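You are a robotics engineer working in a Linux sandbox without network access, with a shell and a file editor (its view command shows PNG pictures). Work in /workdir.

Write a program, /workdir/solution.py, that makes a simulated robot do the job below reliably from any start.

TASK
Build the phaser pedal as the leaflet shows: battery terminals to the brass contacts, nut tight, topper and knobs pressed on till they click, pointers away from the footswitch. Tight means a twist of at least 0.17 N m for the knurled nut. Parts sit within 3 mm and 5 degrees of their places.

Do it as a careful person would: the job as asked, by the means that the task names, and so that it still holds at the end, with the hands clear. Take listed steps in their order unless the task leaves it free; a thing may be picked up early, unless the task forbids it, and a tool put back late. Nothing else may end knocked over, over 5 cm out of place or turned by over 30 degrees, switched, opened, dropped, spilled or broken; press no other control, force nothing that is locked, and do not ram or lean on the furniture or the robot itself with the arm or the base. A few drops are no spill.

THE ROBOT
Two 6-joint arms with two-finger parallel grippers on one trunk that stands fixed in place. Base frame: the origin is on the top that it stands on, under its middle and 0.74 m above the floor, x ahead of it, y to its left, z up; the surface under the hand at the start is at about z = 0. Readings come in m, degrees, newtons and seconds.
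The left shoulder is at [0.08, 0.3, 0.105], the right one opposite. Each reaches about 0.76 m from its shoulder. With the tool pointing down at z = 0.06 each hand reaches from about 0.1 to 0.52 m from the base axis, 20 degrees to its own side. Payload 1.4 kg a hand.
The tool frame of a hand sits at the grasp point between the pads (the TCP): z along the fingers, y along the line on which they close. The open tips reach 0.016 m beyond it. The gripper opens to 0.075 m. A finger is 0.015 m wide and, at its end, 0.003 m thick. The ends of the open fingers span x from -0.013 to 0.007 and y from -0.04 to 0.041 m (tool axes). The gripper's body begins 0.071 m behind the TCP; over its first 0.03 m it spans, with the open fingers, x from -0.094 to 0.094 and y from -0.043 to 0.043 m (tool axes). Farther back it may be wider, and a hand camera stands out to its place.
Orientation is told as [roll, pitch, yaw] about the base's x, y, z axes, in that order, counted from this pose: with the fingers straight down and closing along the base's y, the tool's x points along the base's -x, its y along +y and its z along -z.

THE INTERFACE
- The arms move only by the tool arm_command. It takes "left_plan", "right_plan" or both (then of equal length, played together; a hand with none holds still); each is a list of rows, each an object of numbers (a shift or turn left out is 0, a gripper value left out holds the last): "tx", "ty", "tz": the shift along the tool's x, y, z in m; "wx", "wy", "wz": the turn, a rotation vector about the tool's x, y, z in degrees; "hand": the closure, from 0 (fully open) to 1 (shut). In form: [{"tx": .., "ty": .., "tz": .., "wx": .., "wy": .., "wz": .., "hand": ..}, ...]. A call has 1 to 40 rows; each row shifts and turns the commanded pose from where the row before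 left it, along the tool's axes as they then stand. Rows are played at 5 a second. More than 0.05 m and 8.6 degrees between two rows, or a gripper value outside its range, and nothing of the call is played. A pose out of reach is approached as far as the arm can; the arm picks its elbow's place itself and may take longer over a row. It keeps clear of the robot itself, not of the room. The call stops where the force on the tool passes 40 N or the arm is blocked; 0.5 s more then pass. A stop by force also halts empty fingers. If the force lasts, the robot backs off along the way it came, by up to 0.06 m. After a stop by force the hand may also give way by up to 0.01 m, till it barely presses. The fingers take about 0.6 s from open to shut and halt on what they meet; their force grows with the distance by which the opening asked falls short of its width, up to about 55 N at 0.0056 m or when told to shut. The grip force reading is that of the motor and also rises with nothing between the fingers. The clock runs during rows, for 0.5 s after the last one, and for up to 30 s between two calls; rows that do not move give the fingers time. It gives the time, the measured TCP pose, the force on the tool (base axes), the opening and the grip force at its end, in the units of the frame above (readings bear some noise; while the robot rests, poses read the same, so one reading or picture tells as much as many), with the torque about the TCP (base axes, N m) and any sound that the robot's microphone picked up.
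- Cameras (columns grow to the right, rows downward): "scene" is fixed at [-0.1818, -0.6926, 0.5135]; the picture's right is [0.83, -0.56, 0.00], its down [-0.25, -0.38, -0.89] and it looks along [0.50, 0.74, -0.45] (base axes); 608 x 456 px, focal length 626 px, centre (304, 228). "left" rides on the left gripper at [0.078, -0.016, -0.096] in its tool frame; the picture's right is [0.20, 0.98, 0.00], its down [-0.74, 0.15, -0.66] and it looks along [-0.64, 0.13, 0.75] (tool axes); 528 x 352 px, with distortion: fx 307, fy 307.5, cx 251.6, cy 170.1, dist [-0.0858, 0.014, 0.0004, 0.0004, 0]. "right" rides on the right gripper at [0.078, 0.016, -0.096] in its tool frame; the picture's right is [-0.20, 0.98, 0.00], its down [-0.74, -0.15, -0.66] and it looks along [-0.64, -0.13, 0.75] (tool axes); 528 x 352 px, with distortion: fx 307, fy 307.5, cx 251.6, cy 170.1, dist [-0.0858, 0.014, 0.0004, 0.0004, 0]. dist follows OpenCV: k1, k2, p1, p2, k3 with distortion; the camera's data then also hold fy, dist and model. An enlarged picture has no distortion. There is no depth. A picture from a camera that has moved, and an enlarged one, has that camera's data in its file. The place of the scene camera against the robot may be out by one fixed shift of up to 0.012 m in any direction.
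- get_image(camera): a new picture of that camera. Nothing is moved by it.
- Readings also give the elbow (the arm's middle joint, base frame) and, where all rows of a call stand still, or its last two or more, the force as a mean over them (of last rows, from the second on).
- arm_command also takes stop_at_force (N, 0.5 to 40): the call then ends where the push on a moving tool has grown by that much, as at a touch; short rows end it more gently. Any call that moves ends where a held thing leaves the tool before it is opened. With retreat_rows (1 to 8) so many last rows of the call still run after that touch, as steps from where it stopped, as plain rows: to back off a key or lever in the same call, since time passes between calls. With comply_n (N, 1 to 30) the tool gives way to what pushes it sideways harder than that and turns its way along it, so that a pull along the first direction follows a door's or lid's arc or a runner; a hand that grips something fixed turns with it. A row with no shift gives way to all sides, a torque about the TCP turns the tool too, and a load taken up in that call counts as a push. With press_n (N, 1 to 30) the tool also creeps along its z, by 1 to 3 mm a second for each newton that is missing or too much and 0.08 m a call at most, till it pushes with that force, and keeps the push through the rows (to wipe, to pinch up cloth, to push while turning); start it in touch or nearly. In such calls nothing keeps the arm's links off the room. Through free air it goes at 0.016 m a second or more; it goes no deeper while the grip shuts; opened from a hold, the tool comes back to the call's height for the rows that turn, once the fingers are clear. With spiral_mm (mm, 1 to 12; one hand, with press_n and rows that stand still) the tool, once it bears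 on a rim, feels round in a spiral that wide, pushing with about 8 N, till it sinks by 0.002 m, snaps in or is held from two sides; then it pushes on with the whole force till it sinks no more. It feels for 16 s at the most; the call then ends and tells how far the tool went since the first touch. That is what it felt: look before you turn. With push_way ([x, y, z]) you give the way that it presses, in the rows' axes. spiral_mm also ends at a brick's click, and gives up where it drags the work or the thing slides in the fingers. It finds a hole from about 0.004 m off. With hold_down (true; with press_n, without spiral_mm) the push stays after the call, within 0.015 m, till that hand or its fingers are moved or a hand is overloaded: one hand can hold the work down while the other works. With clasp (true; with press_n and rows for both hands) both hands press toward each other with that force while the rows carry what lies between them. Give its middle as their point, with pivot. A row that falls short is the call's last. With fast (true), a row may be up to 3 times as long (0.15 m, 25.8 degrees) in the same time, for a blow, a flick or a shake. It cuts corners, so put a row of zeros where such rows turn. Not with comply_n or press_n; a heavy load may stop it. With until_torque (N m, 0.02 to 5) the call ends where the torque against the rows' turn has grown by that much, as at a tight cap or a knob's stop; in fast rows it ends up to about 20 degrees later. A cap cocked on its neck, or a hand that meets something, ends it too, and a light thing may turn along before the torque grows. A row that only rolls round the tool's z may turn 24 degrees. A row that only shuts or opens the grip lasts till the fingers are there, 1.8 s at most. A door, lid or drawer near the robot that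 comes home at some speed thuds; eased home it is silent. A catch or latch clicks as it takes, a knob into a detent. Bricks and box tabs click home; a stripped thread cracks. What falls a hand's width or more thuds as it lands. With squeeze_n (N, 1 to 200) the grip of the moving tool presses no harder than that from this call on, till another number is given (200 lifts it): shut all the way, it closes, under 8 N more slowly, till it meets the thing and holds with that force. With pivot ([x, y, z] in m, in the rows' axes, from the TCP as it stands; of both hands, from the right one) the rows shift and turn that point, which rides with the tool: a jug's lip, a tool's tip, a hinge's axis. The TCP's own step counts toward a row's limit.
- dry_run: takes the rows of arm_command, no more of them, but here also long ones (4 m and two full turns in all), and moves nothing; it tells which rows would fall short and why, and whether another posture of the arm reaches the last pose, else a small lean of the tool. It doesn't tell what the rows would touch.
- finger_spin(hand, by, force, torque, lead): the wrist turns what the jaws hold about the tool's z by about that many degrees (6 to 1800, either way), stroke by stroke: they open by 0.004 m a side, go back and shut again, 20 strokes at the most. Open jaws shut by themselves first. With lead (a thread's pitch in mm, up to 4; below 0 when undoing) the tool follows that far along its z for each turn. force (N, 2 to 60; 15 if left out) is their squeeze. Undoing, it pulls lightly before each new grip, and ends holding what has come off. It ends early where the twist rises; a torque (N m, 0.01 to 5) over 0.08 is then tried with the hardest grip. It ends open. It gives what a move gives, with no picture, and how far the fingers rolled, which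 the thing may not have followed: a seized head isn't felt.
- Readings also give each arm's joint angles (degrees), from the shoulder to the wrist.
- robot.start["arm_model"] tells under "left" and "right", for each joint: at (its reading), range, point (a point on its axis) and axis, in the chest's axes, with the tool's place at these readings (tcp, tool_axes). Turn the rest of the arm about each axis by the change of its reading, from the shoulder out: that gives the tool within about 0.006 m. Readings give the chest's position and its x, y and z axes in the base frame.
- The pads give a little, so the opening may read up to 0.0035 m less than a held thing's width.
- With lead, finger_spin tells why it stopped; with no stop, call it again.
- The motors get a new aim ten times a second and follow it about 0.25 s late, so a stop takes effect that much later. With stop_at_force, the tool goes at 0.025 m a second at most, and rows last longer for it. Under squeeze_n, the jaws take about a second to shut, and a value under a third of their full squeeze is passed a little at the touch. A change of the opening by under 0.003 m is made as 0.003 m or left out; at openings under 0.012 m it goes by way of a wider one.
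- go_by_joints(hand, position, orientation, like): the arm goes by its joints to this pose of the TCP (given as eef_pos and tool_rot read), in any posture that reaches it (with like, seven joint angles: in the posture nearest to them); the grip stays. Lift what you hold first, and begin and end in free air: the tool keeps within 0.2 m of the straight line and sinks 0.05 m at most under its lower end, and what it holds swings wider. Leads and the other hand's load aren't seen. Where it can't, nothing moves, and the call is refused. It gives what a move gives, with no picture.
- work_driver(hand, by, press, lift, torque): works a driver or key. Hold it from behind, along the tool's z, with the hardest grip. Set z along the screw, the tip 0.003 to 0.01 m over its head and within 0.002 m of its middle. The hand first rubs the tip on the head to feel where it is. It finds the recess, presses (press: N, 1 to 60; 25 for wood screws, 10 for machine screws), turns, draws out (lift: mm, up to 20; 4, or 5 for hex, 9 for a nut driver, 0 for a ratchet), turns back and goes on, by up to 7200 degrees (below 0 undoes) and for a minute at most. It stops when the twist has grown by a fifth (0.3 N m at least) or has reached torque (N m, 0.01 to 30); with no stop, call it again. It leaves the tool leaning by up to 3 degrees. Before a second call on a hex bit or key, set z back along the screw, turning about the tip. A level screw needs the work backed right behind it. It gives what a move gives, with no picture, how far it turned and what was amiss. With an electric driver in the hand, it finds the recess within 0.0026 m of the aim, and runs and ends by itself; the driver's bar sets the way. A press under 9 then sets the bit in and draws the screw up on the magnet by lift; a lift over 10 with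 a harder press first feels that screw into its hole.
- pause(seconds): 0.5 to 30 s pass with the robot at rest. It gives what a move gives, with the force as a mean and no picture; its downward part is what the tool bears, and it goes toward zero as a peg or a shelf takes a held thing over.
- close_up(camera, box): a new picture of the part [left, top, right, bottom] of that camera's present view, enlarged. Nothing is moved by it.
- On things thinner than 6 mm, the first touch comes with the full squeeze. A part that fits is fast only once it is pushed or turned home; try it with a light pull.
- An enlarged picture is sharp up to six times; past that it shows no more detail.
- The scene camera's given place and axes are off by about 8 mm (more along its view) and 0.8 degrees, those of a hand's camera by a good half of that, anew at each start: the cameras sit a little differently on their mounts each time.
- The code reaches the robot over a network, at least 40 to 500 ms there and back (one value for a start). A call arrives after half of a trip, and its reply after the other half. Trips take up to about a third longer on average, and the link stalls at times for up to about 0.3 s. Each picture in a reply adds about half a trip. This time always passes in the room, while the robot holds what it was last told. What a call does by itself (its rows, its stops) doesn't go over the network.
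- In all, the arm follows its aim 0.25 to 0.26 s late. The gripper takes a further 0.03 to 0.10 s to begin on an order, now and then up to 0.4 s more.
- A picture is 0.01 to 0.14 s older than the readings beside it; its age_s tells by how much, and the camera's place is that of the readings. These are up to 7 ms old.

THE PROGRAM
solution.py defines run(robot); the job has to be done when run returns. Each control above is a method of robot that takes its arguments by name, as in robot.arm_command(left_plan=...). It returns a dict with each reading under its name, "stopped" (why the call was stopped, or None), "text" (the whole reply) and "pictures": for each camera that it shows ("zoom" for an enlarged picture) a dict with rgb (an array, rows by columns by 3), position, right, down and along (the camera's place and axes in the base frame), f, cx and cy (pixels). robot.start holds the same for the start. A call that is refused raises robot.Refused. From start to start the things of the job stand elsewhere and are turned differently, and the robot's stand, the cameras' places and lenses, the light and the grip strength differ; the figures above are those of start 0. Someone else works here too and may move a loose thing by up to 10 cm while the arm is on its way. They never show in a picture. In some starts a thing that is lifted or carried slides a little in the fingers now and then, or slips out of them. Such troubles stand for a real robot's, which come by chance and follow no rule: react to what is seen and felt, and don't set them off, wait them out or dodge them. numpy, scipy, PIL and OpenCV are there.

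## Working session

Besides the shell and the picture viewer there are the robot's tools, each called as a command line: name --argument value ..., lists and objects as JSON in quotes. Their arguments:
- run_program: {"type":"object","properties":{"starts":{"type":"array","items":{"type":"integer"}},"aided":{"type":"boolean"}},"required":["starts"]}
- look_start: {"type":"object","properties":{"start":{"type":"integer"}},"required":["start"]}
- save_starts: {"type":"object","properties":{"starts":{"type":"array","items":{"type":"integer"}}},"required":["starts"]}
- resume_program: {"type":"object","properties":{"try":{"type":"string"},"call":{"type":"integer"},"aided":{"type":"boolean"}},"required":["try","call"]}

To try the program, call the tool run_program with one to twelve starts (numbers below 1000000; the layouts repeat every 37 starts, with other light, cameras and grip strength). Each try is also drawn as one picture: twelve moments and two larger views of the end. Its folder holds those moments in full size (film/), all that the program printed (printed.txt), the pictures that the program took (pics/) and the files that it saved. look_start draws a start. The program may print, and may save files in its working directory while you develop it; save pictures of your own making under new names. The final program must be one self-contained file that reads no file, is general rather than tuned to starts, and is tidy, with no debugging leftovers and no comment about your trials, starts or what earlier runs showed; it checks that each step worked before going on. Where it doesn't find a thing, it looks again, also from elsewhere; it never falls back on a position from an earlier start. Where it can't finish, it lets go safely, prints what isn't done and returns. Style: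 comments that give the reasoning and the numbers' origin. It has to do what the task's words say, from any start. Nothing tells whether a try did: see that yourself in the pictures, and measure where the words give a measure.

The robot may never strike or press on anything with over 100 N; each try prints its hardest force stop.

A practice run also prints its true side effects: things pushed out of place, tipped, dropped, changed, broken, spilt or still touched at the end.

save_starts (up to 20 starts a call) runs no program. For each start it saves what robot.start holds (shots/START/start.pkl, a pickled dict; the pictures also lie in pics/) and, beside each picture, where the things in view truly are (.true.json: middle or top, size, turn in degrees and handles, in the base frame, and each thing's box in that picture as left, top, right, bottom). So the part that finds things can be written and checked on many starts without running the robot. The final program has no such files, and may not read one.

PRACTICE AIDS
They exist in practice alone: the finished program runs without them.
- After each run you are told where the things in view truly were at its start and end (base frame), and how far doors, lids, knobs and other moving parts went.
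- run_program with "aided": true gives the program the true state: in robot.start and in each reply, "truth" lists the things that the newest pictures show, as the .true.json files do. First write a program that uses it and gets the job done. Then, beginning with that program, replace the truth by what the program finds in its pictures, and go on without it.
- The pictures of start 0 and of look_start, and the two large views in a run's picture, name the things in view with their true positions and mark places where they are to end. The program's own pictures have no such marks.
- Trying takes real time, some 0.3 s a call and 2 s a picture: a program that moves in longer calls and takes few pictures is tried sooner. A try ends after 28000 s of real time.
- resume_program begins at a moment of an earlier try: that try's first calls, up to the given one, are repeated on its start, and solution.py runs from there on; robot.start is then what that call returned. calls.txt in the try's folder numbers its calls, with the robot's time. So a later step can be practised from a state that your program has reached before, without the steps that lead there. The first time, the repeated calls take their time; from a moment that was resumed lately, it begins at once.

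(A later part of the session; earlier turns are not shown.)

```bash
cd /workdir; cat src/g_job.py | head -420
```

```text
from f_eyes import *


# ---------------------------------------------------------------------------------------------
# The job.
# ---------------------------------------------------------------------------------------------

CROSSING = 88.0     # the finished pedal is 73 mm tall, and after a long move a hand may hang 10 mm low
TRAY = 6.0          # the height of the trays' floors
UP = np.array([0.0, 0.0, 1.0])
CAMERA_BOX = rect(60, 100, -35, 35, -90)    # the front of a hand's camera, in the tool's axes
BRACKET = bracket_shape()
LEANS = range(-35, 36, 5)                   # leaning any more, the gripper's body comes too near the table


class Missing(Exception):
    """A thing was not found from any viewpoint, so that another try is of no use."""


@dataclass
class Grip:
    arm: Arm
    tool: np.ndarray        # the tool's pose in the part's axes
    width: float            # of the part between the pads
    spare: float            # by how much the fingers are wider as they come down round it

    def opening(self):
        return min(self.width + self.spare, WIDEST)


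class Job:
    def __init__(self, robot):
        belief = Belief()
        left, right = self.arms = [Arm(robot, belief, side) for side in ("left", "right")]
        base = self.base = Thing(belief, "base", BASE)
        board = self.board = Thing(belief, "circuit board", BOARD, left, base, pose((BOARD_X, 0, STANDOFF_TOP)))
        self.shell = Thing(belief, "shell", SHELL, right, base, pose((0, 0, PLATE)))
        self.nut = Thing(belief, "nut", NUT, right, base, pose((FOOTSWITCH_X, 0, PLATE + SHELL_HEIGHT)))
        knobs = [Thing(belief, name, kind, right, board, pose((x - BOARD_X, y, KNOB_FOOT - STANDOFF_TOP)))
                 for name, kind, (x, y) in zip(("black knob", "red knob", "cream knob"),
                                               (BLACK_KNOB, RED_KNOB, CREAM_KNOB), POTS)]
        # In the leaflet's order. Each part is fitted by the arm on whose side its tray stands.
        self.parts = [Thing(belief, "first jack", JACK, left, base, pose((*JACK_SEATS[0], PLATE))),
                      Thing(belief, "second jack", JACK, left, base, pose((*JACK_SEATS[1], PLATE), 180)),
                      Thing(belief, "battery", BATTERY, left, base, pose((*BATTERY_SEAT, PLATE))),
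                      board, self.shell, self.nut,
                      Thing(belief, "topper", TOPPER, right, base, pose((FOOTSWITCH_X, 0, TOPPER_FOOT))), *knobs]
        self.eyes = Eyes(belief, self.arms, [base] + self.parts)
        self.turned = 0.0       # how far the nut has been turned down
        self.failed = []        # tool poses of picks that went wrong, as on a tray's rim, which has no model

    def other(self, arm):
        return self.arms[arm is self.arms[0]]

    # -- Getting about ------------------------------------------------------------------------

    def aloft(self, arm, tool):
        """The pose over this one at which hand and load clear everything.
        Where the reach needs it, the hand leans outward, straightens up or turns a little."""
        low = [[0, 0, TIP]] if arm.load is None else apply(arm.load.local, arm.load.kind.shape.corners())
        outward = tool[:3, 3] - arm.points[0]
        axis = np.cross(outward, UP) / norm(outward[:2])
        straighten = gap(hand_pose(tool[:3, 3], yaw_of(tool)), tool)
        for turn, share, lean in product((0, 5, -5), (0, 0.3, 0.6, 1), range(0, 45, 3)):
            high = nudge(nudge(tool, share * straighten), np.r_[0, 0, 0, lean * axis + turn * UP])
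            high = lifted(high, max(0, CROSSING - apply(high, low)[:, 2].min()))
            if arm.reaches(high, lifted(high, 10)):
                return high
        raise Trouble(f"the {arm.side} hand cannot reach over {tool[:2, 3].round()}")

    def travel(self, arm, tool, opening=None):
        """Goes straight up, then across to the pose over this one."""
        path, over_here = [self.aloft(arm, tool)], self.aloft(arm, arm.pose())
        if arm.pose()[2, 3] < over_here[2, 3] - 8:
            if opening is None:
                path.insert(0, over_here)
            else:
                arm.go(over_here)       # the fingers move only once they are clear
        arm.go(*path, opening=opening)

    def leaving_order(self):
        """The hand that has come farther across is in the other's way, so it leaves first."""
        return sorted(self.arms, key=lambda arm: arm.sign * arm.pose()[1, 3])

    def withdraw(self):
        for arm in self.leaving_order():
            self.travel(arm, self.viewpoints(arm)[0])

    def stand_by(self, arm):
        """Stands aside, where its camera sees the pedal from another side, just past the tips of the open fingers.
        From 430 mm it sees a quarter of a millimetre, and leaves the working hand 50 mm or more of room."""
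        target, eye = self.base.pose()[:3, 3] + 40 * UP, arm.told_mount[:3, 3]
        ray = unit((TIP + 8) * UP - eye)
        for distance, pitch, swing, roll in product((430, 380, 340), (-28, -20), (12, 0, 24, -12),
                                                    (0, 20, -20, 35, -35)):
            tool = hand_pose((0, 0, 0), arm.swing_to(target) + swing * arm.sign, pitch)
            tool = tool @ nudge(np.eye(4), np.r_[0, 0, 0, roll * ray])
            tool[:3, 3] = target - apply(tool, eye + distance * ray)
            # It keeps away from its own shoulder and from the mast between the shoulders.
            if (norm(tool[:2, 3] - arm.points[0, :2]) > 110 and norm(tool[:2, 3]) > 140
                    and arm.reaches(tool, lifted(tool, 10))):
                break
        else:
            tool = hand_pose((170, arm.sign * 340, 150))        # out of the way, at least
        trace(f'  standby {distance} {pitch} {swing} {roll} {tool[:3, 3]}')   #DEV
        if norm(gap(tool, arm.pose())) > 30 or arm.opening < WIDEST - 5:
            self.travel(arm, tool, WIDEST)

    # -- Finding things -----------------------------------------------------------------------

    @staticmethod
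    def viewpoints(arm):
        """Over the arm's own tray first, then over the middle of the table, then round about."""
        s = arm.sign
        return [hand_pose(place, yaw, -3) for place, yaw in (
            ((180, s * 215, 155), 0), ((200, s * 60 - 30, 145), -s * 50), ((240, s * 200, 145), s * 5),
            ((190, s * 290, 150), -s * 25), ((190, s * 130, 145), s * 25), ((200, s * 10, 135), -s * 10),
            ((290, s * 120, 140), -s * 35), ((170, s * 340, 150), s * 10), ((300, s * 300, 140), -s * 15),
            ((300, s * 200, 145), -s * 100))]

    def look_round(self, arm, wanted):
        """Takes a wide picture, checks the loose things in it and searches it for the wanted ones."""
        picture = arm.picture()
        if arm.load is None:
            self.eyes.see_fingers(arm, picture)
        for thing in self.eyes.things:
            if thing.found and thing.parent is None and self.eyes.see(picture, thing) is False:
                if thing is not self.base and self.eyes.look(arm, thing)[0] is False:
                    thing.lose()
        missing = [thing for thing in wanted if not (thing.found or self.search(arm, picture, thing))]
        # A small pale part may be lost in the wide view; it is sought again in an enlargement round its neighbours.
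        small = [thing for thing in missing if thing.kind.patch < 20 and thing.arm is arm]
        places = np.array([thing.pose()[:3, 3] for thing in self.loose(arm) if thing.found])
        if small and len(places) and picture.inside(picture.project(arm.camera.pose(), places)[0]).all():
            picture = arm.picture(arm.box_round(places, 45))
            for thing in small:
                self.search(arm, picture, thing)

    def search(self, arm, picture, thing):
        """As Eyes.search, but the base is sought as the pedal now looks, with all that has been fitted to it."""
        fitted = [part for part in self.parts if part.parent is thing]
        if not fitted:
            return self.eyes.search(arm, picture, thing)
        shape = Shape().add(BASE.shape, np.eye(4))
        for part in fitted:
            shape.add(part.kind.shape, part.local)
            part.found = False
        thing.kind = replace(BASE, shape=shape)
        if self.shell in fitted:
            thing.kind = replace(thing.kind, colour=SHELL.colour, patch=SHELL.patch, mark=SHELL.mark + PLATE * UP)
        try:
            return self.eyes.search(arm, picture, thing)
        finally:
            thing.kind = BASE
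            for part in fitted:
                part.found = True

    def survey(self):
        """Each hand looks over its tray, then at the base, which ties the two arms' errors together."""
        for arm in self.arms:
            # The leaflet and other things stand close ahead of the hands, so they draw straight back first.
            arm.go(hand_pose((330, arm.sign * 290, 130)), self.viewpoints(arm)[0])
            self.look_round(arm, self.loose(arm))
            arm.go(self.viewpoints(arm)[1])
            self.look_round(arm, [self.base] + self.loose(arm))
            if arm is self.arms[0]:
                arm.go(self.viewpoints(arm)[2])
                self.look_round(arm, [self.base] + self.loose(arm))
        # The jacks are alike. One has to be turned half round, which folds the arm too far close to its shoulder.
        first, second = self.parts[:2]
        shoulder = first.arm.points[0]
        if first.found and second.found and norm(second.pose()[:3, 3] - shoulder) < norm(first.pose()[:3, 3] - shoulder):
            first.seat, second.seat = second.seat, first.seat

    def loose(self, arm):
        """The parts that an arm has still to fetch; the large ones first, as they may hide the small."""
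        return sorted((part for part in self.parts if part.arm is arm and part.parent is None),
                      key=lambda part: -part.kind.patch)

    def find(self, thing, arm):
        """Searches for a thing round where it was last, then from one viewpoint after another."""
        for seeker in (arm, self.other(arm)):
            if not thing.fallen and self.search(seeker, seeker.picture(), thing):
                return
        for seeker in (arm, self.other(arm)):
            self.withdraw()
            for count, view in enumerate(self.views_of(seeker, thing) + self.viewpoints(seeker)):
                self.travel(seeker, view, WIDEST if seeker.load is None else None)
                self.look_round(seeker, [thing])
                if thing.found:
                    return
                # A part that a few views do not show standing may have been knocked over.
                thing.fallen = thing.fallen or (count > 2 and thing is not self.base)
        raise Missing(f"the {thing.name} is nowhere to be seen")

    def views_of(self, arm, thing):
        """Tool poses from which the camera looks down on where a thing was, from three sides."""
        if thing.last is None:
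            return []
        place = thing.last[:2, 3]
        views = [hand_pose((*place, 125), arm.swing_to(place) + swing, -8) @ pose((30, 0, 0)) for swing in (0, 70, -70)]
        return [view for view in views if arm.clears(lifted(view, 10), view)]

    def watch(self, thing):
        """Both cameras look at a part and at the pedal round its seat. Returns the step from the seat to the part."""
        pedal = [part for part in (self.shell, self.board) if part.done] + [self.base]
        points = np.vstack([thing.corners(), apply(thing.goal(), np.vstack([rect(-35, 35, -30, 30, 0),
                                                                            thing.kind.shape.corners()]))])
        seen = [self.eyes.look(arm, *pedal, thing, round_about=points) for arm in (thing.arm, self.other(thing.arm))]
        trace(f"  watch {thing.name}: miss {thing.miss()} doubt {np.sqrt(np.diag(thing.doubt_from(thing.on)))}")   #DEV
        if not any(any(each[:-1]) for each in seen):
            self.base.lose()
            raise Trouble("the pedal is no longer where it was")
        if not any(each[-1] for each in seen):
            if thing.arm.load is not thing:
                thing.lose(fallen=True)
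            raise Trouble(f"the {thing.name} is not where it should be")
        return thing.miss()

    # -- Picking up ---------------------------------------------------------------------------

    def lands_on_others(self, thing, shape, at, margin):
        """Whether a shape that comes straight down to this pose meets a corner of any part but this one."""
        return any(shape.shades(at, apply(other.pose(), np.vstack(other.kind.shape.solids)), margin, -1)
                   for other in self.eyes.others(thing))

    def room_for(self, thing, tool, opening, margin):
        """Whether the open hand can come straight down to this pose without meeting another part."""
        hand = gripper_shape(opening)
        levels = np.vstack([np.linspace(solid[:4], solid[4:], 5) for solid in hand.solids])
        points = apply(tool, np.linspace(levels, np.roll(levels, 1, 1), 4, endpoint=False).reshape(-1, 3))
        # The leaflet's foot is some 180 mm beyond the pedal's middle, and it leans back by 35 degrees.
        reach = np.vstack([points, apply(tool, CAMERA_BOX)]) @ (1, 0, -0.7)
        return not (reach.max() > self.base.home[0, 3] + 160
                    or any(other.kind.shape.shades(other.pose(), points, margin, 1) for other in self.eyes.others(thing))
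                    or any(self.lands_on_others(thing, shape, tool, margin) for shape in (hand, BRACKET)))

    def has_failed(self, tool):
        """Whether a pick went wrong along the same line (to 12 mm and 25 degrees) and at a lean within 40 degrees."""
        steps = [pose((0, 0, -TIP)) @ inv(failed) @ tool @ pose((0, 0, TIP)) for failed in self.failed]
        return any(norm(step[:3, 3]) < 12 and abs(step[1, 1]) > 0.9 and tilt_of(step) < 40 for step in steps)

    def can_take(self, thing, grip, at):
        """Whether the hand reaches a part at this pose, with a margin to its neighbours like that to the part."""
        tool = at @ grip.tool
        return (not self.has_failed(tool) and grip.arm.reaches(tool, lifted(tool, 35))
                and self.room_for(thing, tool, grip.opening(), grip.spare / 4))

    def grip_for(self, thing):
        """The plainest grip that can take a part where it is and bring it to its seat; None where there is none."""
        kind, arm = thing.kind, thing.arm
        at, goal = thing.pose(), lifted(thing.goal(), kind.rest)
        hold, width = kind.holds[-1 if thing.fallen else 0]
        ways = product(kind.turns, (0,) if kind is NUT else range(-10, 31, 5), (14, 10, 7, 5))
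        for turn, lean, spare in sorted(ways, key=lambda way: abs(way[1]) + 0.1 * abs(way[0]) + 150 / way[2]):
            # A leaning finger's corner comes lower than its middle, by up to 7.6 mm times the sine.
            tips = hold + 7.6 * abs(np.sin(np.radians(lean))) * UP
            grip = Grip(arm, hand_pose(tips, turn, -lean) @ pose((0, 0, -TIP)), width, spare)
            take, leave = at @ grip.tool, goal @ grip.tool
            # The room above the seat is for the look before the part goes in, and for the arm's sag.
            if (tilt_of(at) < 30 and arm.reaches(leave, lifted(leave, kind.entry + 22))
                    and self.can_take(thing, grip, at)
                    and (not kind.snaps or self.room_for(thing, leave, width + 8, spare / 7 - 0.5))
                    and arm.clears(lifted(take, 35), take, lifted(take, -3))):
                trace(f"  grip {thing.name} {turn} {lean} {spare}")   #DEV
                return grip
        return None

    def come_down(self, thing, grip):
        """Comes down round a part in stages and looks each time. Returns the step that is left to the grip's pose."""
        arm = grip.arm
        for _ in range(8):
            if self.eyes.look(arm, thing)[0] is False:
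                thing.lose()
                raise Trouble(f"the {thing.name} is no longer where it was")
            tool = thing.pose() @ grip.tool
            miss, across = gap(tool, arm.pose())[:3], tool[:3, 1]
            trace(f"  pick {thing.name}: miss {miss} F {arm.push}")   #DEV
            # The tray may keep the fingertips from going as low as they would.
            if arm.push > arm.TOUCH or (norm(miss[:2]) < 1.5 and (abs(miss[2]) < 1 or (miss[2] > -6 and arm.push > 3))):
                break
            # The fingers pass the part's top only once they are in line, and along its sides even where it leans.
            above = thing.corners()[:, 2].max() - apply(tool, (0, 0, TIP))[2] + 8
            if -miss[2] < above - 8 or (-miss[2] < above + 8 and abs(across @ miss) < max(grip.spare / 2 - 1.5, 1.2)):
                above = 0
            way = UP - across * across[2]
            arm.go(nudge(tool, np.r_[above * way / way[2], 0, 0, 0]), pace=15)
        return miss

    def fetch(self, thing, grip):
        """Goes over a part, makes sure that it and its neighbours are still there, and picks it up."""
        arm = grip.arm
        self.travel(arm, thing.pose() @ grip.tool, grip.opening())
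        self.look_round(arm, self.loose(arm))
        if not (thing.found and self.can_take(thing, grip, thing.pose())):
            raise Trouble(f"the {thing.name} or its neighbour is no longer where it was")
        if norm(gap(self.aloft(arm, thing.pose() @ grip.tool), arm.pose())) > 15:
            self.travel(arm, thing.pose() @ grip.tool)
        self.failed.append(thing.pose() @ grip.tool)        # till it has worked
        miss = self.come_down(thing, grip)
        if miss[2] > -6:
            arm.stay(opening=0, squeeze_n=thing.kind.squeeze)
        trace(f"  gripped {thing.name}: opening {arm.opening:.1f}")   #DEV
        if not -4.5 < arm.opening - grip.width < 3:
            arm.stay(opening=grip.opening())
            arm.go(self.aloft(arm, arm.pose()))
            thing.lose(fallen=True)
            raise Trouble(f"the fingers did not get hold of the {thing.name}")
        self.failed.pop()
        # The jaws shove it to their middle and turn it square to them.
        thing.hand_to(arm, [0.4, 0.4 + abs(arm.pose()[:3, 1] @ miss), 0.3, 1.0, 1.0, 1.5])
        arm.load, arm.load_width = thing, grip.width
        self.eyes.look(arm, thing)
        trace(f"  held {thing.name}: {gap(thing.local, inv(grip.tool))}")   #DEV

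    # -- Shifting a part that cannot be fitted from where or how it lies ----------------------

    def clear_places(self, thing):
        """Places on a part's tray, between those at which parts were first seen; the most open first."""
        homes = [part.home[:2, 3] for part in self.parts if part.arm is thing.arm and part.home is not None]
        others = [other.pose() for other in self.eyes.others(thing)]
        # The rails on which the board stood remain in its tray.
        others += [self.board.home] * (self.board.home is not None)
        places = [(a + b) / 2 for a, b in combinations_with_replacement(homes, 2)]
        return sorted(places, key=lambda place: -min(norm(place - at[:2, 3]) for at in others))[:6]

    @staticmethod
    def landing(kind, tool, lean):
        """What is left to put right when a hand that holds a part so lets go at this lean: 100 for each quarter turn
        by which the part comes to lie off upright, and the degrees through which it has to topple."""
        length, _, height = np.ptp(apply(pose(yaw=-yaw_of(tool)), np.vstack(kind.shape.solids)), axis=0)
        tipping = np.degrees(np.arctan2(length, height))        # rolled any further, it falls on its side
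        roll = tilt_of(hand_pose((0, 0, 0), 0, lean) @ inv(tool))
        quarters = int(roll + 10 > tipping) + int(roll + 10 > 180 - tipping)       # 10 degrees are for safety
        return 100 * quarters + abs(roll - 90 * quarters)

    def set_downs(self, thing, grip, lean):
        """Poses in which a hand that leans so can bring a part down on its tray, the best first."""
        points, middle = np.vstack(thing.kind.shape.solids), thing.kind.shape.corners().mean(0)
        upright, poses = self.landing(thing.kind, grip.tool, lean) < 100, []
        for (rank, place), turn in product(enumerate(self.clear_places(thing)), range(0, 360, 15)):
            at = hand_pose((0, 0, 0), turn, lean) @ inv(grip.tool)
            at[:3, 3] += np.r_[place - apply(at, middle)[:2], TRAY - apply(at, points)[:, 2].min()]
            # Upright, it is to be turned as in its seat. Otherwise the pinch is to point at the shoulder,
            # for then the wrist can lean either way about it.
            if upright:
                off = wrap(turn - yaw_of(grip.tool) - yaw_of(thing.goal()), thing.kind.period or 15)
            else:
                off = wrap(turn - 90 - grip.arm.swing_to(place), 180)
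            poses.append((abs(off) + 10 * rank, at))
        return [at for _, at in sorted(poses, key=lambda each: each[0])]

    def can_leave(self, thing, grip, at):
        """Whether hand and part can come down to this pose of the part, with no other part beneath."""
        tool = at @ grip.tool
        return (tilt_of(tool @ DOWN) < LEANS[-1] + 3 and not self.lands_on_others(thing, thing.kind.shape, at, 4.0)
                and self.can_take(thing, grip, at) and grip.arm.clears(tool))

    def pinch_grips(self, thing, tool, width):
        """The grips of either hand that can take a part with the fingertips at this pose in it, or a little past."""
        at = thing.pose()
        floor = apply(at, np.vstack(thing.kind.shape.solids))[:, 2].min()
        past = min(5, apply(at @ tool, rect(-3.4, 7.6, 0, 0, 0))[:, 2].min() - floor - 1)
        grips = [Grip(arm, tool @ pose((0, 0, past - TIP)), width, spare)
                 for arm, spare in product((thing.arm, self.other(thing.arm)), (14, 7))]
        return [grip for grip in grips
                if self.can_take(thing, grip, at) and grip.arm.clears(lifted(at @ grip.tool, 35), at @ grip.tool)]

    def shift_for(self, thing):
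        """The grip with which to shift a part. Leaning 35 degrees one way and then the other, a hand rolls it by 70;
        it topples the rest of the way by itself. So a part that is upside down is first laid on its side."""
        at, ways = thing.pose(), []
        for (heading, middle, width), flip, turn in product(thing.kind.pinches, (0, 180), range(-180, 180, 5)):
            tool = hand_pose(middle, heading + flip, turn)
            take_lean, askew = tilt_of(at @ tool @ DOWN), abs((at @ tool)[2, 1])
            for lean in LEANS if take_lean < LEANS[-1] + 3 else ():
                left = self.landing(thing.kind, tool, lean)
                if 90 * (left // 100) < tilt_of(at) + 30:
                    ways.append((left + 0.7 * max(take_lean, abs(lean)) + 100 * askew, tool, width, lean))
        grips = {}
        for _, tool, width, lean in sorted(ways, key=lambda way: way[0]):
            if id(tool) not in grips:
                grips[id(tool)] = self.pinch_grips(thing, tool, width)
            for grip in grips[id(tool)]:
                if any(self.can_leave(thing, grip, leave) for leave in self.set_downs(thing, grip, lean)):
                    trace(f"  shift {thing.name} by {grip.arm.side} w{width} leans {tilt_of(at @ tool @ DOWN):.0f} {lean} landing {self.landing(thing.kind, tool, lean):.0f}")   #DEV
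                    return grip
        # A fresh look may show it otherwise, and what went wrong once may work then.
        thing.lose()
        self.failed.clear()
        raise Trouble(f"no hand can take the {thing.name} as it lies")

    def shift(self, thing):
        self.withdraw()
        grip = self.shift_for(thing)
        self.fetch(thing, grip)
        self.set_down(grip.arm)

    def leave_for(self, thing, grip):
        """The pose in which to leave a part that is held so: on its tray, and as near upright as it gets."""
        leans = sorted(LEANS, key=lambda lean: self.landing(thing.kind, grip.tool, lean) + 0.7 * abs(lean))
        ways = [at for lean in leans for at in self.set_downs(thing, grip, lean)]
        # The place where it was first seen is the best, unless it has just been taken from there.
        ways.insert(0 if norm(gap(thing.pose(), thing.home)) > 25 else len(ways), thing.home)
        for at in ways:
            if self.can_leave(thing, grip, at):
                trace(f"  set down {thing.name} at {at[:3, 3]} t{tilt_of(at):.0f} y{yaw_of(at):.0f} lean {tilt_of(at @ grip.tool @ DOWN):.0f}")   #DEV
                return at
        raise Trouble(f"there is no place to set the {thing.name} down")

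    def set_down(self, arm):
        """Touches the held part down with a light push and lets go. It will be looked for afresh."""
        thing = arm.load
        at = self.leave_for(thing, Grip(arm, inv(thing.local), arm.load_width, 7))
        tool = at @ inv(thing.local)
        self.travel(arm, tool)
        self.eyes.look(arm, thing)
        # It may have slid in the fingers on the way.
        points = np.vstack(thing.kind.shape.solids)
        tool = lifted(tool, apply(at, points)[:, 2].min() - apply(tool @ thing.local, points)[:, 2].min())
```

```bash
cd /workdir; sed -n 421,620p src/g_job.py; cat src/h_run.py
```

```text
        arm.go(lifted(tool, 10), pace=15)
        arm.press(tool, 3, pace=2.5)
        self.let_go(arm, None)
        thing.lose(fallen=True)
        arm.go(self.aloft(arm, arm.pose()))

    # -- Fitting ------------------------------------------------------------------------------

    def holding(self, thing, height):
        """The tool pose that holds a part this high over its seat."""
        return lifted(thing.goal(), height) @ inv(thing.local)

    def line_up(self, thing):
        """Brings a held part to just over its seat, correcting on the way down so that no joint has to reverse."""
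        arm, entry = thing.arm, thing.kind.entry
        for height in (13, 6, 4, 3.5, 3.5, None):
            miss = self.watch(thing)
            # The chamfers of pockets, pins and shafts lead in what is off by a millimetre.
            if height is None or (miss[2] < entry + 7 and norm(miss[:2]) < 0.9):
                return
            arm.go(self.holding(thing, entry + height), pace=15)

    def unsettle(self, thing):
        """After a push, the pedal and the part in the fingers may have given; board and shell have some play, too."""
        for each in (self.base, self.board, self.shell):
            if each is self.base or each.done:
                each.loosen([0.4, 0.4, 0, 0, 0, 0.3])
        thing.loosen([0.3, 0.3, 0.4, 0.7, 0.7, 0.7])

    def insert(self, thing):
        """Lowers a held part into its seat with a light push. Where it lands on a rim it is lifted and aimed anew."""
        arm, kind = thing.arm, thing.kind
        self.travel(arm, self.holding(thing, kind.entry + 12))
        for _ in range(6):
            self.line_up(thing)
            # In stages of 7 mm, so that a part that is caught meets 3 N more at most.
            stages = int(np.ceil((kind.entry - kind.rest) / 7))
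            for height in np.linspace(kind.entry, kind.rest, stages + 1)[1:]:
                arm.run(arm.route([self.holding(thing, height)], 2.5))
                trace(f"  lowered {thing.name} to {height:.1f}: {thing.miss()} F {arm.push}")   #DEV
                if thing.miss()[2] > height + 4:
                    break
            else:
                arm.press(self.holding(thing, kind.rest), 6)
            self.unsettle(thing)
            miss = self.watch(thing)
            # The fingertips may land on a pocket's wall first; a part that is level drops the rest of the way.
            if miss[2] < kind.rest + (3.0 if kind.rest == 0 and norm(miss[3:5]) < 3 else 1.5):
                return
            trace(f" {thing.name} caught at {thing.miss()}")   #DEV
            arm.go(self.holding(thing, kind.entry + 10), pace=10)
        # It gets a fresh grip, and the pedal a fresh search: shoved along its length, it still matches in part.
        self.set_down(arm)
        self.base.lose()
        raise Trouble(f"the {thing.name} will not go into its seat")

    def snap(self, thing):
        """Presses harder step by step till the part clicks."""
        arm = thing.arm
        arm.heard.clear()
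        for force in (12, 16, 19, 22, 25):
            arm.press(self.holding(thing, thing.miss()[2]), force)
            trace(f"  press {force}: F {arm.push} {thing.miss()} {arm.heard}")   #DEV
            if any("snap" in sound or "click" in sound for sound in arm.heard):
                return self.unsettle(thing)
        raise Trouble(f"the {thing.name} did not click")

    def over_nut(self, heading):
        """The fingertips just above the nut's foot, and so far above the shell that they cannot drag on it."""
        height = max(self.nut.miss()[2] + 1, 5)
        return hand_pose(self.nut.goal()[:3, 3] + (height + TIP) * UP, heading)

    def tighten(self):
        """Turns the nut down, stroke by stroke, till the wrist feels about twice the twist that is asked for."""
        nut, arm = self.nut, self.nut.arm
        if abs(arm.opening - 40) > 3:
            arm.relax(40)
        if norm(gap(self.over_nut(0), arm.pose())[:3]) > 15:
            self.travel(arm, self.over_nut(0), 40)
            self.watch(nut)
            arm.go(lifted(self.over_nut(0), 20), pace=15)
        for _ in range(18):     # 6.4 mm of thread of 1 mm pitch take 11 strokes of 210 degrees
            # The wrist rolls 118 degrees either way from the heading of the arm itself.
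            middle, heading = arm.swing_to(nut.pose()[:3, 3]), yaw_of(arm.pose())
            swing = [turn for turn in range(-115, 116, 5) if arm.reaches(self.over_nut(middle + turn))]
            if len(swing) < 12:
                raise Trouble("the hand has no room to turn the nut")
            start, sweep = middle + swing[-2], swing[-2] - swing[1]
            arm.roll(self.over_nut(heading), wrap(heading - middle) - swing[-2], 20)
            self.base.loosen([1, 1, 0, 0, 0, 1])
            lift = self.watch(nut)[2]
            if norm(gap(arm.pose(), self.over_nut(start))[:3]) > 2.5:
                arm.go(self.over_nut(start), pace=10)
            arm.stay(opening=0, squeeze_n=200)
            if abs(arm.opening - NUT_WIDTH) > 4:
                raise Trouble("the fingers did not close on the nut")
            turned, twists = self.stroke(self.over_nut(start), sweep, lift)
            trace(f"  stroke from {lift:.2f}: {turned:.0f} of {sweep} {np.array(twists)}")   #DEV
            nut.put(self.base, pose(nut.seat[:3, 3] + (lift - turned / 360) * UP, yaw_of(nut.local) - turned),
                    [0.3, 0.3, 0.3, 0.5, 0.5, 4])
            arm.relax(40)
            if len(twists) > 1 and np.mean(twists[-2:]) > 0.27:
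                return
        raise Trouble("the nut does not get tight")

    def stroke(self, begin, sweep, lift):
        """Turns the gripped nut clockwise. Returns how far, and the twists that were read once it began to bind."""
        arm, turned, twists = self.nut.arm, 0.0, []
        # It runs free for six turns, till it is seen on the shell. What surely is free is done in one go.
        free = min(sweep, 5.5 * 360 - self.turned, 360 * (lift - 0.4))
        if free > 30:
            arm.roll(begin, free, 20, 5)
            turned = free
        # The twist rises by 0.02 N m a degree at most. A push of 16 N keeps the pedal from turning along below 0.5 N m.
        while turned < sweep - 5 and len(twists) < 5 and not (len(twists) > 1 and twists[-1] > 0.36):
            step = min(sweep - turned, 20 if arm.twist < 0.12 else 6)
            arm.press(begin @ pose(yaw=turned + step), 16, pace=6)
            turned += step
            trace(f"   turn {turned:.0f} M {arm.twist} F {arm.push} w {arm.opening:.1f}")   #DEV
            if arm.twist > 0.2:
                twists.append(arm.twist)
        self.turned += turned
        return turned, twists

    def let_go(self, arm, parent):
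        """Eases the push and opens the fingers a little."""
        thing, arm.load = arm.load, None
        thing.hand_to(parent, [0.5, 0.5, 1, 1.5, 1.5, 1.5])
        arm.relax(40 if thing is self.nut else min(arm.load_width + 8, WIDEST))

    def seated(self, thing):
        """The task allows 3 mm and 5 degrees. Nut and topper may be turned any way."""
        miss = thing.miss()
        turn = tilt_of(inv(thing.goal()) @ thing.pose()) if thing.kind in (NUT, TOPPER) else norm(miss[3:])
        return norm(miss[:2]) < 2.5 and abs(miss[2]) < 1.5 and turn < 4

    def fit(self, thing):
        """Takes a part from wherever it has got to into its seat, and checks it there with the hand lifted off."""
        arm, kind = thing.arm, thing.kind
        for each in (self.base, thing):
            if not each.found:
                self.find(each, self.other(arm) if arm.load else arm)
        thing.fast = thing.fast and norm(thing.miss()[:2]) < 5
        if thing.parent is None and (thing.fast or (self.seated(thing) and not kind.snaps and kind is not NUT)):
            thing.hand_to(self.base, np.zeros(6))       # it has fallen into its seat, or was only lost from view
        elif not thing.fast:
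            self.stand_by(self.other(arm))
            if arm.load is None:
                grip = self.grip_for(thing)
                if grip is None:
                    return self.shift(thing)
                self.fetch(thing, grip)
            self.insert(thing)
            checkpoint(self, "in " + thing.name)   #DEV
            if kind.snaps:
                self.snap(thing)
            thing.fast = kind.snaps or kind is NUT
            self.let_go(arm, self.base)
        self.stand_by(self.other(arm))
        if kind is NUT:
            self.tighten()
        arm.go(self.aloft(arm, arm.pose()))
        self.base.loosen([1, 1, 0, 0, 0, 1])
        self.watch(thing)
        if not self.seated(thing):
            raise Trouble(f"the {thing.name} is not in its seat")
        thing.done = True
        trace(f" done {thing.name} {thing.miss()}")   #DEV
        checkpoint(self, "done " + thing.name)   #DEV

    def give_up(self, arm):
        """Sets a held part down, and lifts the hand clear."""
        if arm.load is not None:
            self.set_down(arm)
        elif arm.opening < 30:
            arm.relax(30)
        self.travel(arm, self.viewpoints(arm)[0])

    def build(self):
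        self.survey()
        for part in self.parts:
            for _ in range(20):
                try:
                    # A part that is still held gets a fresh grip, unless it was the pedal that had moved.
                    for arm in self.arms:
                        if arm.load is not None and self.base.found:
                            self.give_up(arm)
                    if not part.done:
                        self.fit(part)
                except Trouble as trouble:
                    print(f"Trying again: {trouble}.")
                    trace(f"  TROUBLE {trouble}")   #DEV
                    checkpoint(self, "trouble " + part.name)   #DEV
            if not (part.done or part.fast):
                return
from g_job import *


def run(robot):
    job = Job(robot)
    try:
        job.build()
    except (Trouble, Missing) as trouble:
        print(f"Stopped: {trouble}.")
    for arm in job.leaving_order():
        try:
            job.give_up(arm)
        except Trouble as trouble:
            print(f"The {arm.side} hand could not be cleared: {trouble}.")
    left = [part.name for part in job.parts if not part.done]
    print("Not done: " + ", ".join(left) + "." if left else "The pedal is built.")
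```

```bash
cd /workdir; cat src/e_arm.py
```

```text
from b_edges import *
from c_belief import *


# ---------------------------------------------------------------------------------------------
# The arms.
# ---------------------------------------------------------------------------------------------

class Trouble(Exception):
    """A step could not be done."""


def camera_pose(data):
    out = pose(1000 * np.array(data["position"]))
    out[:3, :3] = Rotation.from_matrix(np.c_[data["right"], data["down"], data["along"]]).as_matrix()
    return out


WIDEST = 75.0       # the gripper's opening
TIP = 16.0          # how far the fingertips reach beyond the TCP


class Arm(Uncertain):
    """One arm. Its true pose is its reading, corrected by six joint offsets and by the momentary slack."""

    JOINTS = [0, 1, 3, 4, 5, 6]     # the third of the seven readings is not a joint
    # Friction lets each joint rest about this far (degrees) behind its aim, either way.
    PLAY = np.array([0.13, 0.25, 0.25, 0.22, 0.20, 0.15])
    # The joints act as springs of 80 and 10 N m a radian: their lag against the force read under a steady push.
    STIFFNESS = np.radians([80, 80, 80, 10, 10, 10])
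    # What constant offsets leave unexplained: backlash and bending, which change as the arm moves.
    SLACK = np.array([0.9, 0.9, 0.9, 0.25, 0.25, 0.25])
    TOUCH = 5.0     # newtons; in free air, friction alone reads as an upward push of up to 4

    def __init__(self, robot, belief, side):
        self.robot, self.belief, self.side = robot, belief, side
        self.sign = 1 if side == "left" else -1
        start = robot.start
        model, chest = start["arm_model"][side], 1000 * np.array(start["chest position"])
        self.zero = np.array(model["at"])[self.JOINTS]
        self.range = np.array(model["range"])[self.JOINTS]
        self.points = chest + 1000 * np.array(model["point"])[self.JOINTS]
        axes = np.array(model["axis"])[self.JOINTS]
        self.axes = axes / np.linalg.norm(axes, axis=1, keepdims=True)
        self.home = pose(chest + 1000 * np.array(model["tcp"]))
        self.home[:3, :3] = Rotation.from_matrix(np.array(model["tool_axes"]).T).as_matrix()

        # The tool is said to lie 2 to 6 degrees from its reading: about 2 degrees a joint.
        self.offsets, self.slack = np.zeros(6), np.zeros(6)
        self.offset_slot = belief.claim(np.full(6, 2.0), self.correct_offsets)
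        self.slack_slot = belief.claim(self.SLACK, self.correct_slack)
        self.q = self.zero
        self.take(start)
        self.aim = self.q
        self.load, self.load_width, self.heard = None, 0.0, []

        self.lens = start["pictures"][side]
        self.told_mount = inv(self.chain(self.q)[0]) @ camera_pose(self.lens)
        self.camera = Frame(belief, self, self.told_mount, [6, 6, 6, 0.6, 0.6, 0.6])

    def correct_offsets(self, step):
        self.offsets = self.offsets + step

    def correct_slack(self, step):
        self.slack = self.slack + step

    def chain(self, q):
        """The tool's pose at these joint angles, and how it moves per degree of each joint."""
        link, points, axes = np.eye(4), [], []
        for point, axis, angle in zip(self.points, self.axes, np.radians(q - self.zero)):
            points.append(apply(link, point))
            axes.append(link[:3, :3] @ axis)
            turn = np.eye(4)
            turn[:3, :3] = cv2.Rodrigues(axis * angle)[0]
            turn[:3, 3] = point - turn[:3, :3] @ point
            link = link @ turn
        tool = link @ self.home
        return tool, np.c_[np.radians(np.cross(axes, tool[:3, 3] - points)), axes].T

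    def solve(self, tool, q):
        """The joint angles near q that give this pose, and how far they miss it."""
        for _ in range(40):
            now, rates = self.chain(q)
            miss = gap(tool, now)
            if norm(miss) < 1e-3:
                break
            step = np.linalg.solve(rates.T @ rates + 1e-3 * np.eye(6), rates.T @ miss)
            q = q + step * min(1, 20 / np.abs(step).max())
        return wrap(q), norm(miss)

    def pose(self):
        return nudge(self.chain(self.q + self.offsets)[0], self.slack)

    def rates(self):
        out = np.zeros((6, len(self.belief.cov)))
        out[:, self.offset_slot] = self.chain(self.q + self.offsets)[1]
        out[:, self.slack_slot] = np.eye(6)
        return out

    def swing_to(self, place):
        """The heading from the shoulder to a place."""
        x, y = place[:2] - self.points[0, :2]
        return np.degrees(np.arctan2(y, x))

    def joints_for(self, tool, margin=0.0):
        """The joint readings at which the tool truly has this pose; None where it is out of reach."""
        # The search starts from the rest posture, swung toward the goal with the wrist rolled to suit.
        swing = self.swing_to(tool[:3, 3])
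        guess = np.r_[-self.sign * swing, self.zero[1:5], self.sign * wrap(yaw_of(tool) - swing)]
        q, miss = self.solve(nudge(tool, -self.slack), guess)
        q = q - self.offsets
        inside = np.all((q > self.range[:, 0] + margin) & (q < self.range[:, 1] - margin))
        return q if miss < 0.1 and inside else None

    def reaches(self, *tools):
        """Plans keep two degrees from the joints' ends, for the corrections that later pictures bring."""
        return all(self.joints_for(tool, 2.0) is not None for tool in tools)

    def take(self, reply):
        """Takes in the readings. The farther the arm has moved, the less holds of its slack."""
        roll, pitch, yaw = reply[self.side + "_tool_rot"]
        q = self.solve(hand_pose(1000 * np.array(reply[self.side + "_eef_pos"]), yaw, pitch, roll),
                       np.array(reply[self.side + "_joint angles"])[self.JOINTS])[0]
        self.forget(np.exp(-(8 + np.abs(q - self.q).sum()) / 150))      # the 8 stands for the reading's own noise
        self.q = q
        self.opening = 1000 * reply[self.side + "_gripper_width"]
        self.push, self.twist = reply[self.side + "_force"][2], reply[self.side + "_moment"][2]

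    def forget(self, kept):
        self.slack = self.slack * kept
        self.belief.fade(self.slack_slot, kept, self.SLACK * np.sqrt(1 - kept ** 2))

    def span(self):
        """The true gap between the fingers; on a load the pads give, and it reads less."""
        return self.opening if self.load is None else max(self.opening, self.load_width)

    def box_round(self, points, margin):
        """The box of the camera's view that holds these points with a margin (mm) round them."""
        lens, size = self.lens, np.array(self.lens["rgb"].shape[1::-1])
        local = apply(inv(self.camera.pose()), points)
        if local[:, 2].min() < 30:
            return None
        flat = np.clip(local[:, :2] / local[:, 2:], -1.3, 1.3)
        flat = flat * (1 + lens["dist"][0] * (flat ** 2).sum(1, keepdims=True))
        pixels = lens["f"] * flat + (lens["cx"], lens["cy"])
        wanted = np.ptp(pixels, axis=0) + 2 * margin * lens["f"] / local[:, 2].mean()
        half = size / 2 * np.clip((wanted / size).max(), 1 / 5.5, 1)       # sharp up to six times
        middle = np.clip((pixels.min(0) + pixels.max(0)) / 2, half, size - half)
        return np.r_[middle - half, middle + half]

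    def picture(self, box=None):
        """The hand camera's view, or a box of it, without distortion."""
        self.forget(0.99)       # even at rest the joints creep, by some tenths of a millimetre a minute
        height, width = self.lens["rgb"].shape[:2]
        box = [0, 0, width, height] if box is None else [int(round(v)) for v in box]
        return Picture(self.robot.close_up(camera=self.side, box=box)["pictures"]["zoom"], self.camera)

    def rows(self, path):
        """One row for each set of joint aims. Rows count from the last aim, not from where the arm is."""
        rows, last = [], self.chain(self.aim)[0]
        for q in path:
            now = self.chain(q)[0]
            step = inv(last) @ now
            turn = Rotation.from_matrix(step[:3, :3]).as_rotvec(degrees=True)
            rows.append(dict(zip(("tx", "ty", "tz", "wx", "wy", "wz"), map(float, np.r_[step[:3, 3] / 1000, turn]))))
            last = now
        return rows

    def call(self, control, rows, **options):
        try:
            return control(**{self.side + "_plan": rows}, **options)
        except self.robot.Refused as refusal:
            raise Trouble(f"the {self.side} arm refused a move ({refusal})") from refusal

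    def clears(self, *tools):
        """Whether the arm can pass through these poses without meeting the robot's body; only the robot knows that."""
        aims = [self.aim] + [self.joints_for(tool) for tool in tools]
        if any(q is None for q in aims):
            return False
        path = [q for a, b in zip(aims, aims[1:]) for q in np.linspace(a, b, 2 + int(np.abs(b - a).max() / 25))[1:]]
        text = self.call(self.robot.dry_run, self.rows(path))["text"]
        trace(f"   dry {text[:260]}")   #DEV
        return "fall short" not in text

    def play(self, path, opening=None, **options):
        rows = self.rows(path)
        if opening is not None:
            rows[0]["hand"] = float(np.clip(1 - opening / WIDEST, 0, 1))
        reply = self.call(self.robot.arm_command, rows, **options)
        self.take(reply)
        self.aim = self.q if reply["stopped"] else path[-1]
        self.heard += [line for line in reply["text"].splitlines() if line.startswith("heard")]
        # The pads give by 3.5 mm at most; fingers that have closed further than that have lost their hold.
        if self.load is not None and self.opening < self.load_width - 6:
            lost, self.load = self.load, None
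            lost.lose(fallen=True)
            raise Trouble(f"the {lost.name} slipped out of the fingers")
        return reply

    def run(self, path, opening=None, **options):
        """Plays a path of any length and comes to rest."""
        path = path + path[-1:]
        for first in range(0, len(path), 40):
            reply = self.play(path[first:first + 40], opening, **options)
            if reply["stopped"]:
                break
        return reply

    def stay(self, rows=1, opening=None, **options):
        return self.play([self.aim] * rows, opening, **options)

    def route(self, tools, pace):
        """Joint aims, one a row, through these true poses at no more than pace (mm a row)."""
        path, begin, last, lag = [], self.pose(), self.q, self.aim - self.q
        for tool in tools:
            end = self.joints_for(tool)
            if end is None:
                raise Trouble(f"the {self.side} hand cannot reach {tool[:3, 3].round()}")
            step = gap(tool, begin)
            # The aim leads each joint by its play, in the direction in which that joint has to go.
            moving = np.clip((end - last) / 0.15, -1, 1)
            lead = self.PLAY * moving + np.clip(lag, -self.PLAY, self.PLAY) * (1 - np.abs(moving))
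            # A row may turn by 8.6 degrees; the eased middle of a leg is 1.3 times as fast as its mean.
            rates = np.array([self.chain(q)[1] @ (end + lead - last - lag) for q in np.linspace(last, end, 5)])
            shift, turn = np.linalg.norm(rates.reshape(-1, 2, 3), axis=2).max(0)
            count = max(2, int(np.ceil(1.3 * max(shift / pace, turn / 7.8))))
            share = np.cumsum(np.minimum(np.sin(np.pi * (np.arange(count) + 0.5) / count), 0.7))
            for part in share / share[-1]:
                q = last + part * (end - last)
                # The TCP lies 44 mm off the wrist's axis; it keeps to a straight line, except in a wide swing.
                if norm(step[3:]) < 15 or norm(step[:3]) < 30:
                    midway = self.chain(q + self.offsets)[0]
                    midway[:3, 3] = begin[:3, 3] + part * step[:3] - self.slack[:3]
                    q = self.solve(midway, q + self.offsets)[0] - self.offsets
                path.append(q + lag + (lead - lag) * part)
            begin, last, lag = tool, end, lead
        return path

    def go(self, *tools, pace=35.0, opening=None, **options):
        """Moves through these true poses in free air."""
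        reply = self.run(self.route(tools, pace), opening, **options)
        # Unless the hand has met something, more lag than friction explains is sag; the next move makes up for it.
        if self.push < self.TOUCH:
            self.aim = self.q + np.clip(self.aim - self.q, -1.5 * self.PLAY, 1.5 * self.PLAY)
        if reply["stopped"] or "leant on" in reply["text"] or norm(gap(tools[-1], self.pose())[:3]) > 25:
            raise Trouble(f"the {self.side} hand was held up on its way")

    def bearing(self, q, force):
        """How far beyond q the joints must aim for the tool to push straight down, without leaning or sliding."""
        return -force * np.degrees(self.chain(q + self.offsets)[1][2]) / 1000 / self.STIFFNESS

    def press(self, tool, force, pace=5.0, **options):
        """Moves the aim at pace (mm a row) to where the tool would push that hard at this true pose."""
        q = self.joints_for(tool)
        if q is None:
            raise Trouble(f"the {self.side} hand cannot reach {tool[:3, 3].round()}")
        return self.ease(q + self.bearing(q, force), pace, **options)

    def ease(self, aim, pace, **options):
        way = norm(gap(self.chain(aim)[0], self.chain(self.aim)[0]))
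        return self.run(list(np.linspace(self.aim, aim, 2 + int(way / pace)))[1:], **options)

    def relax(self, opening=None):
        """Takes the push off, and only then opens the fingers."""
        if np.any(np.abs(self.aim - self.q) > 2 * self.PLAY):
            self.ease(self.q, 8.0)
        return self.stay(1, opening)

    def roll(self, begin, by, twirl, force=0.0, **options):
        """Turns the tool about its own axis from the true pose begin, at twirl degrees a row, pushing with a force."""
        count = int(np.ceil(abs(by) / twirl)) + 1
        share = np.cumsum(np.r_[0, 0.5, np.ones(count - 2), 0.5])
        aims = [self.joints_for(begin @ pose(yaw=turn)) for turn in by * share / share[-1]]
        if any(q is None for q in aims):
            raise Trouble(f"the {self.side} hand cannot turn that far")
        lead = self.PLAY * np.clip(np.gradient(aims, axis=0) / 0.05, -1, 1)
        path = np.array([q + ahead + self.bearing(q, force) for q, ahead in zip(aims, lead)])
        # What differs at the outset is made up over the first rows.
        path += np.outer(np.maximum(1 - np.arange(len(path)) / min(4, count), 0), self.aim - path[0])
        return self.run(list(path[1:]), fast=twirl > 8, **options)
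```

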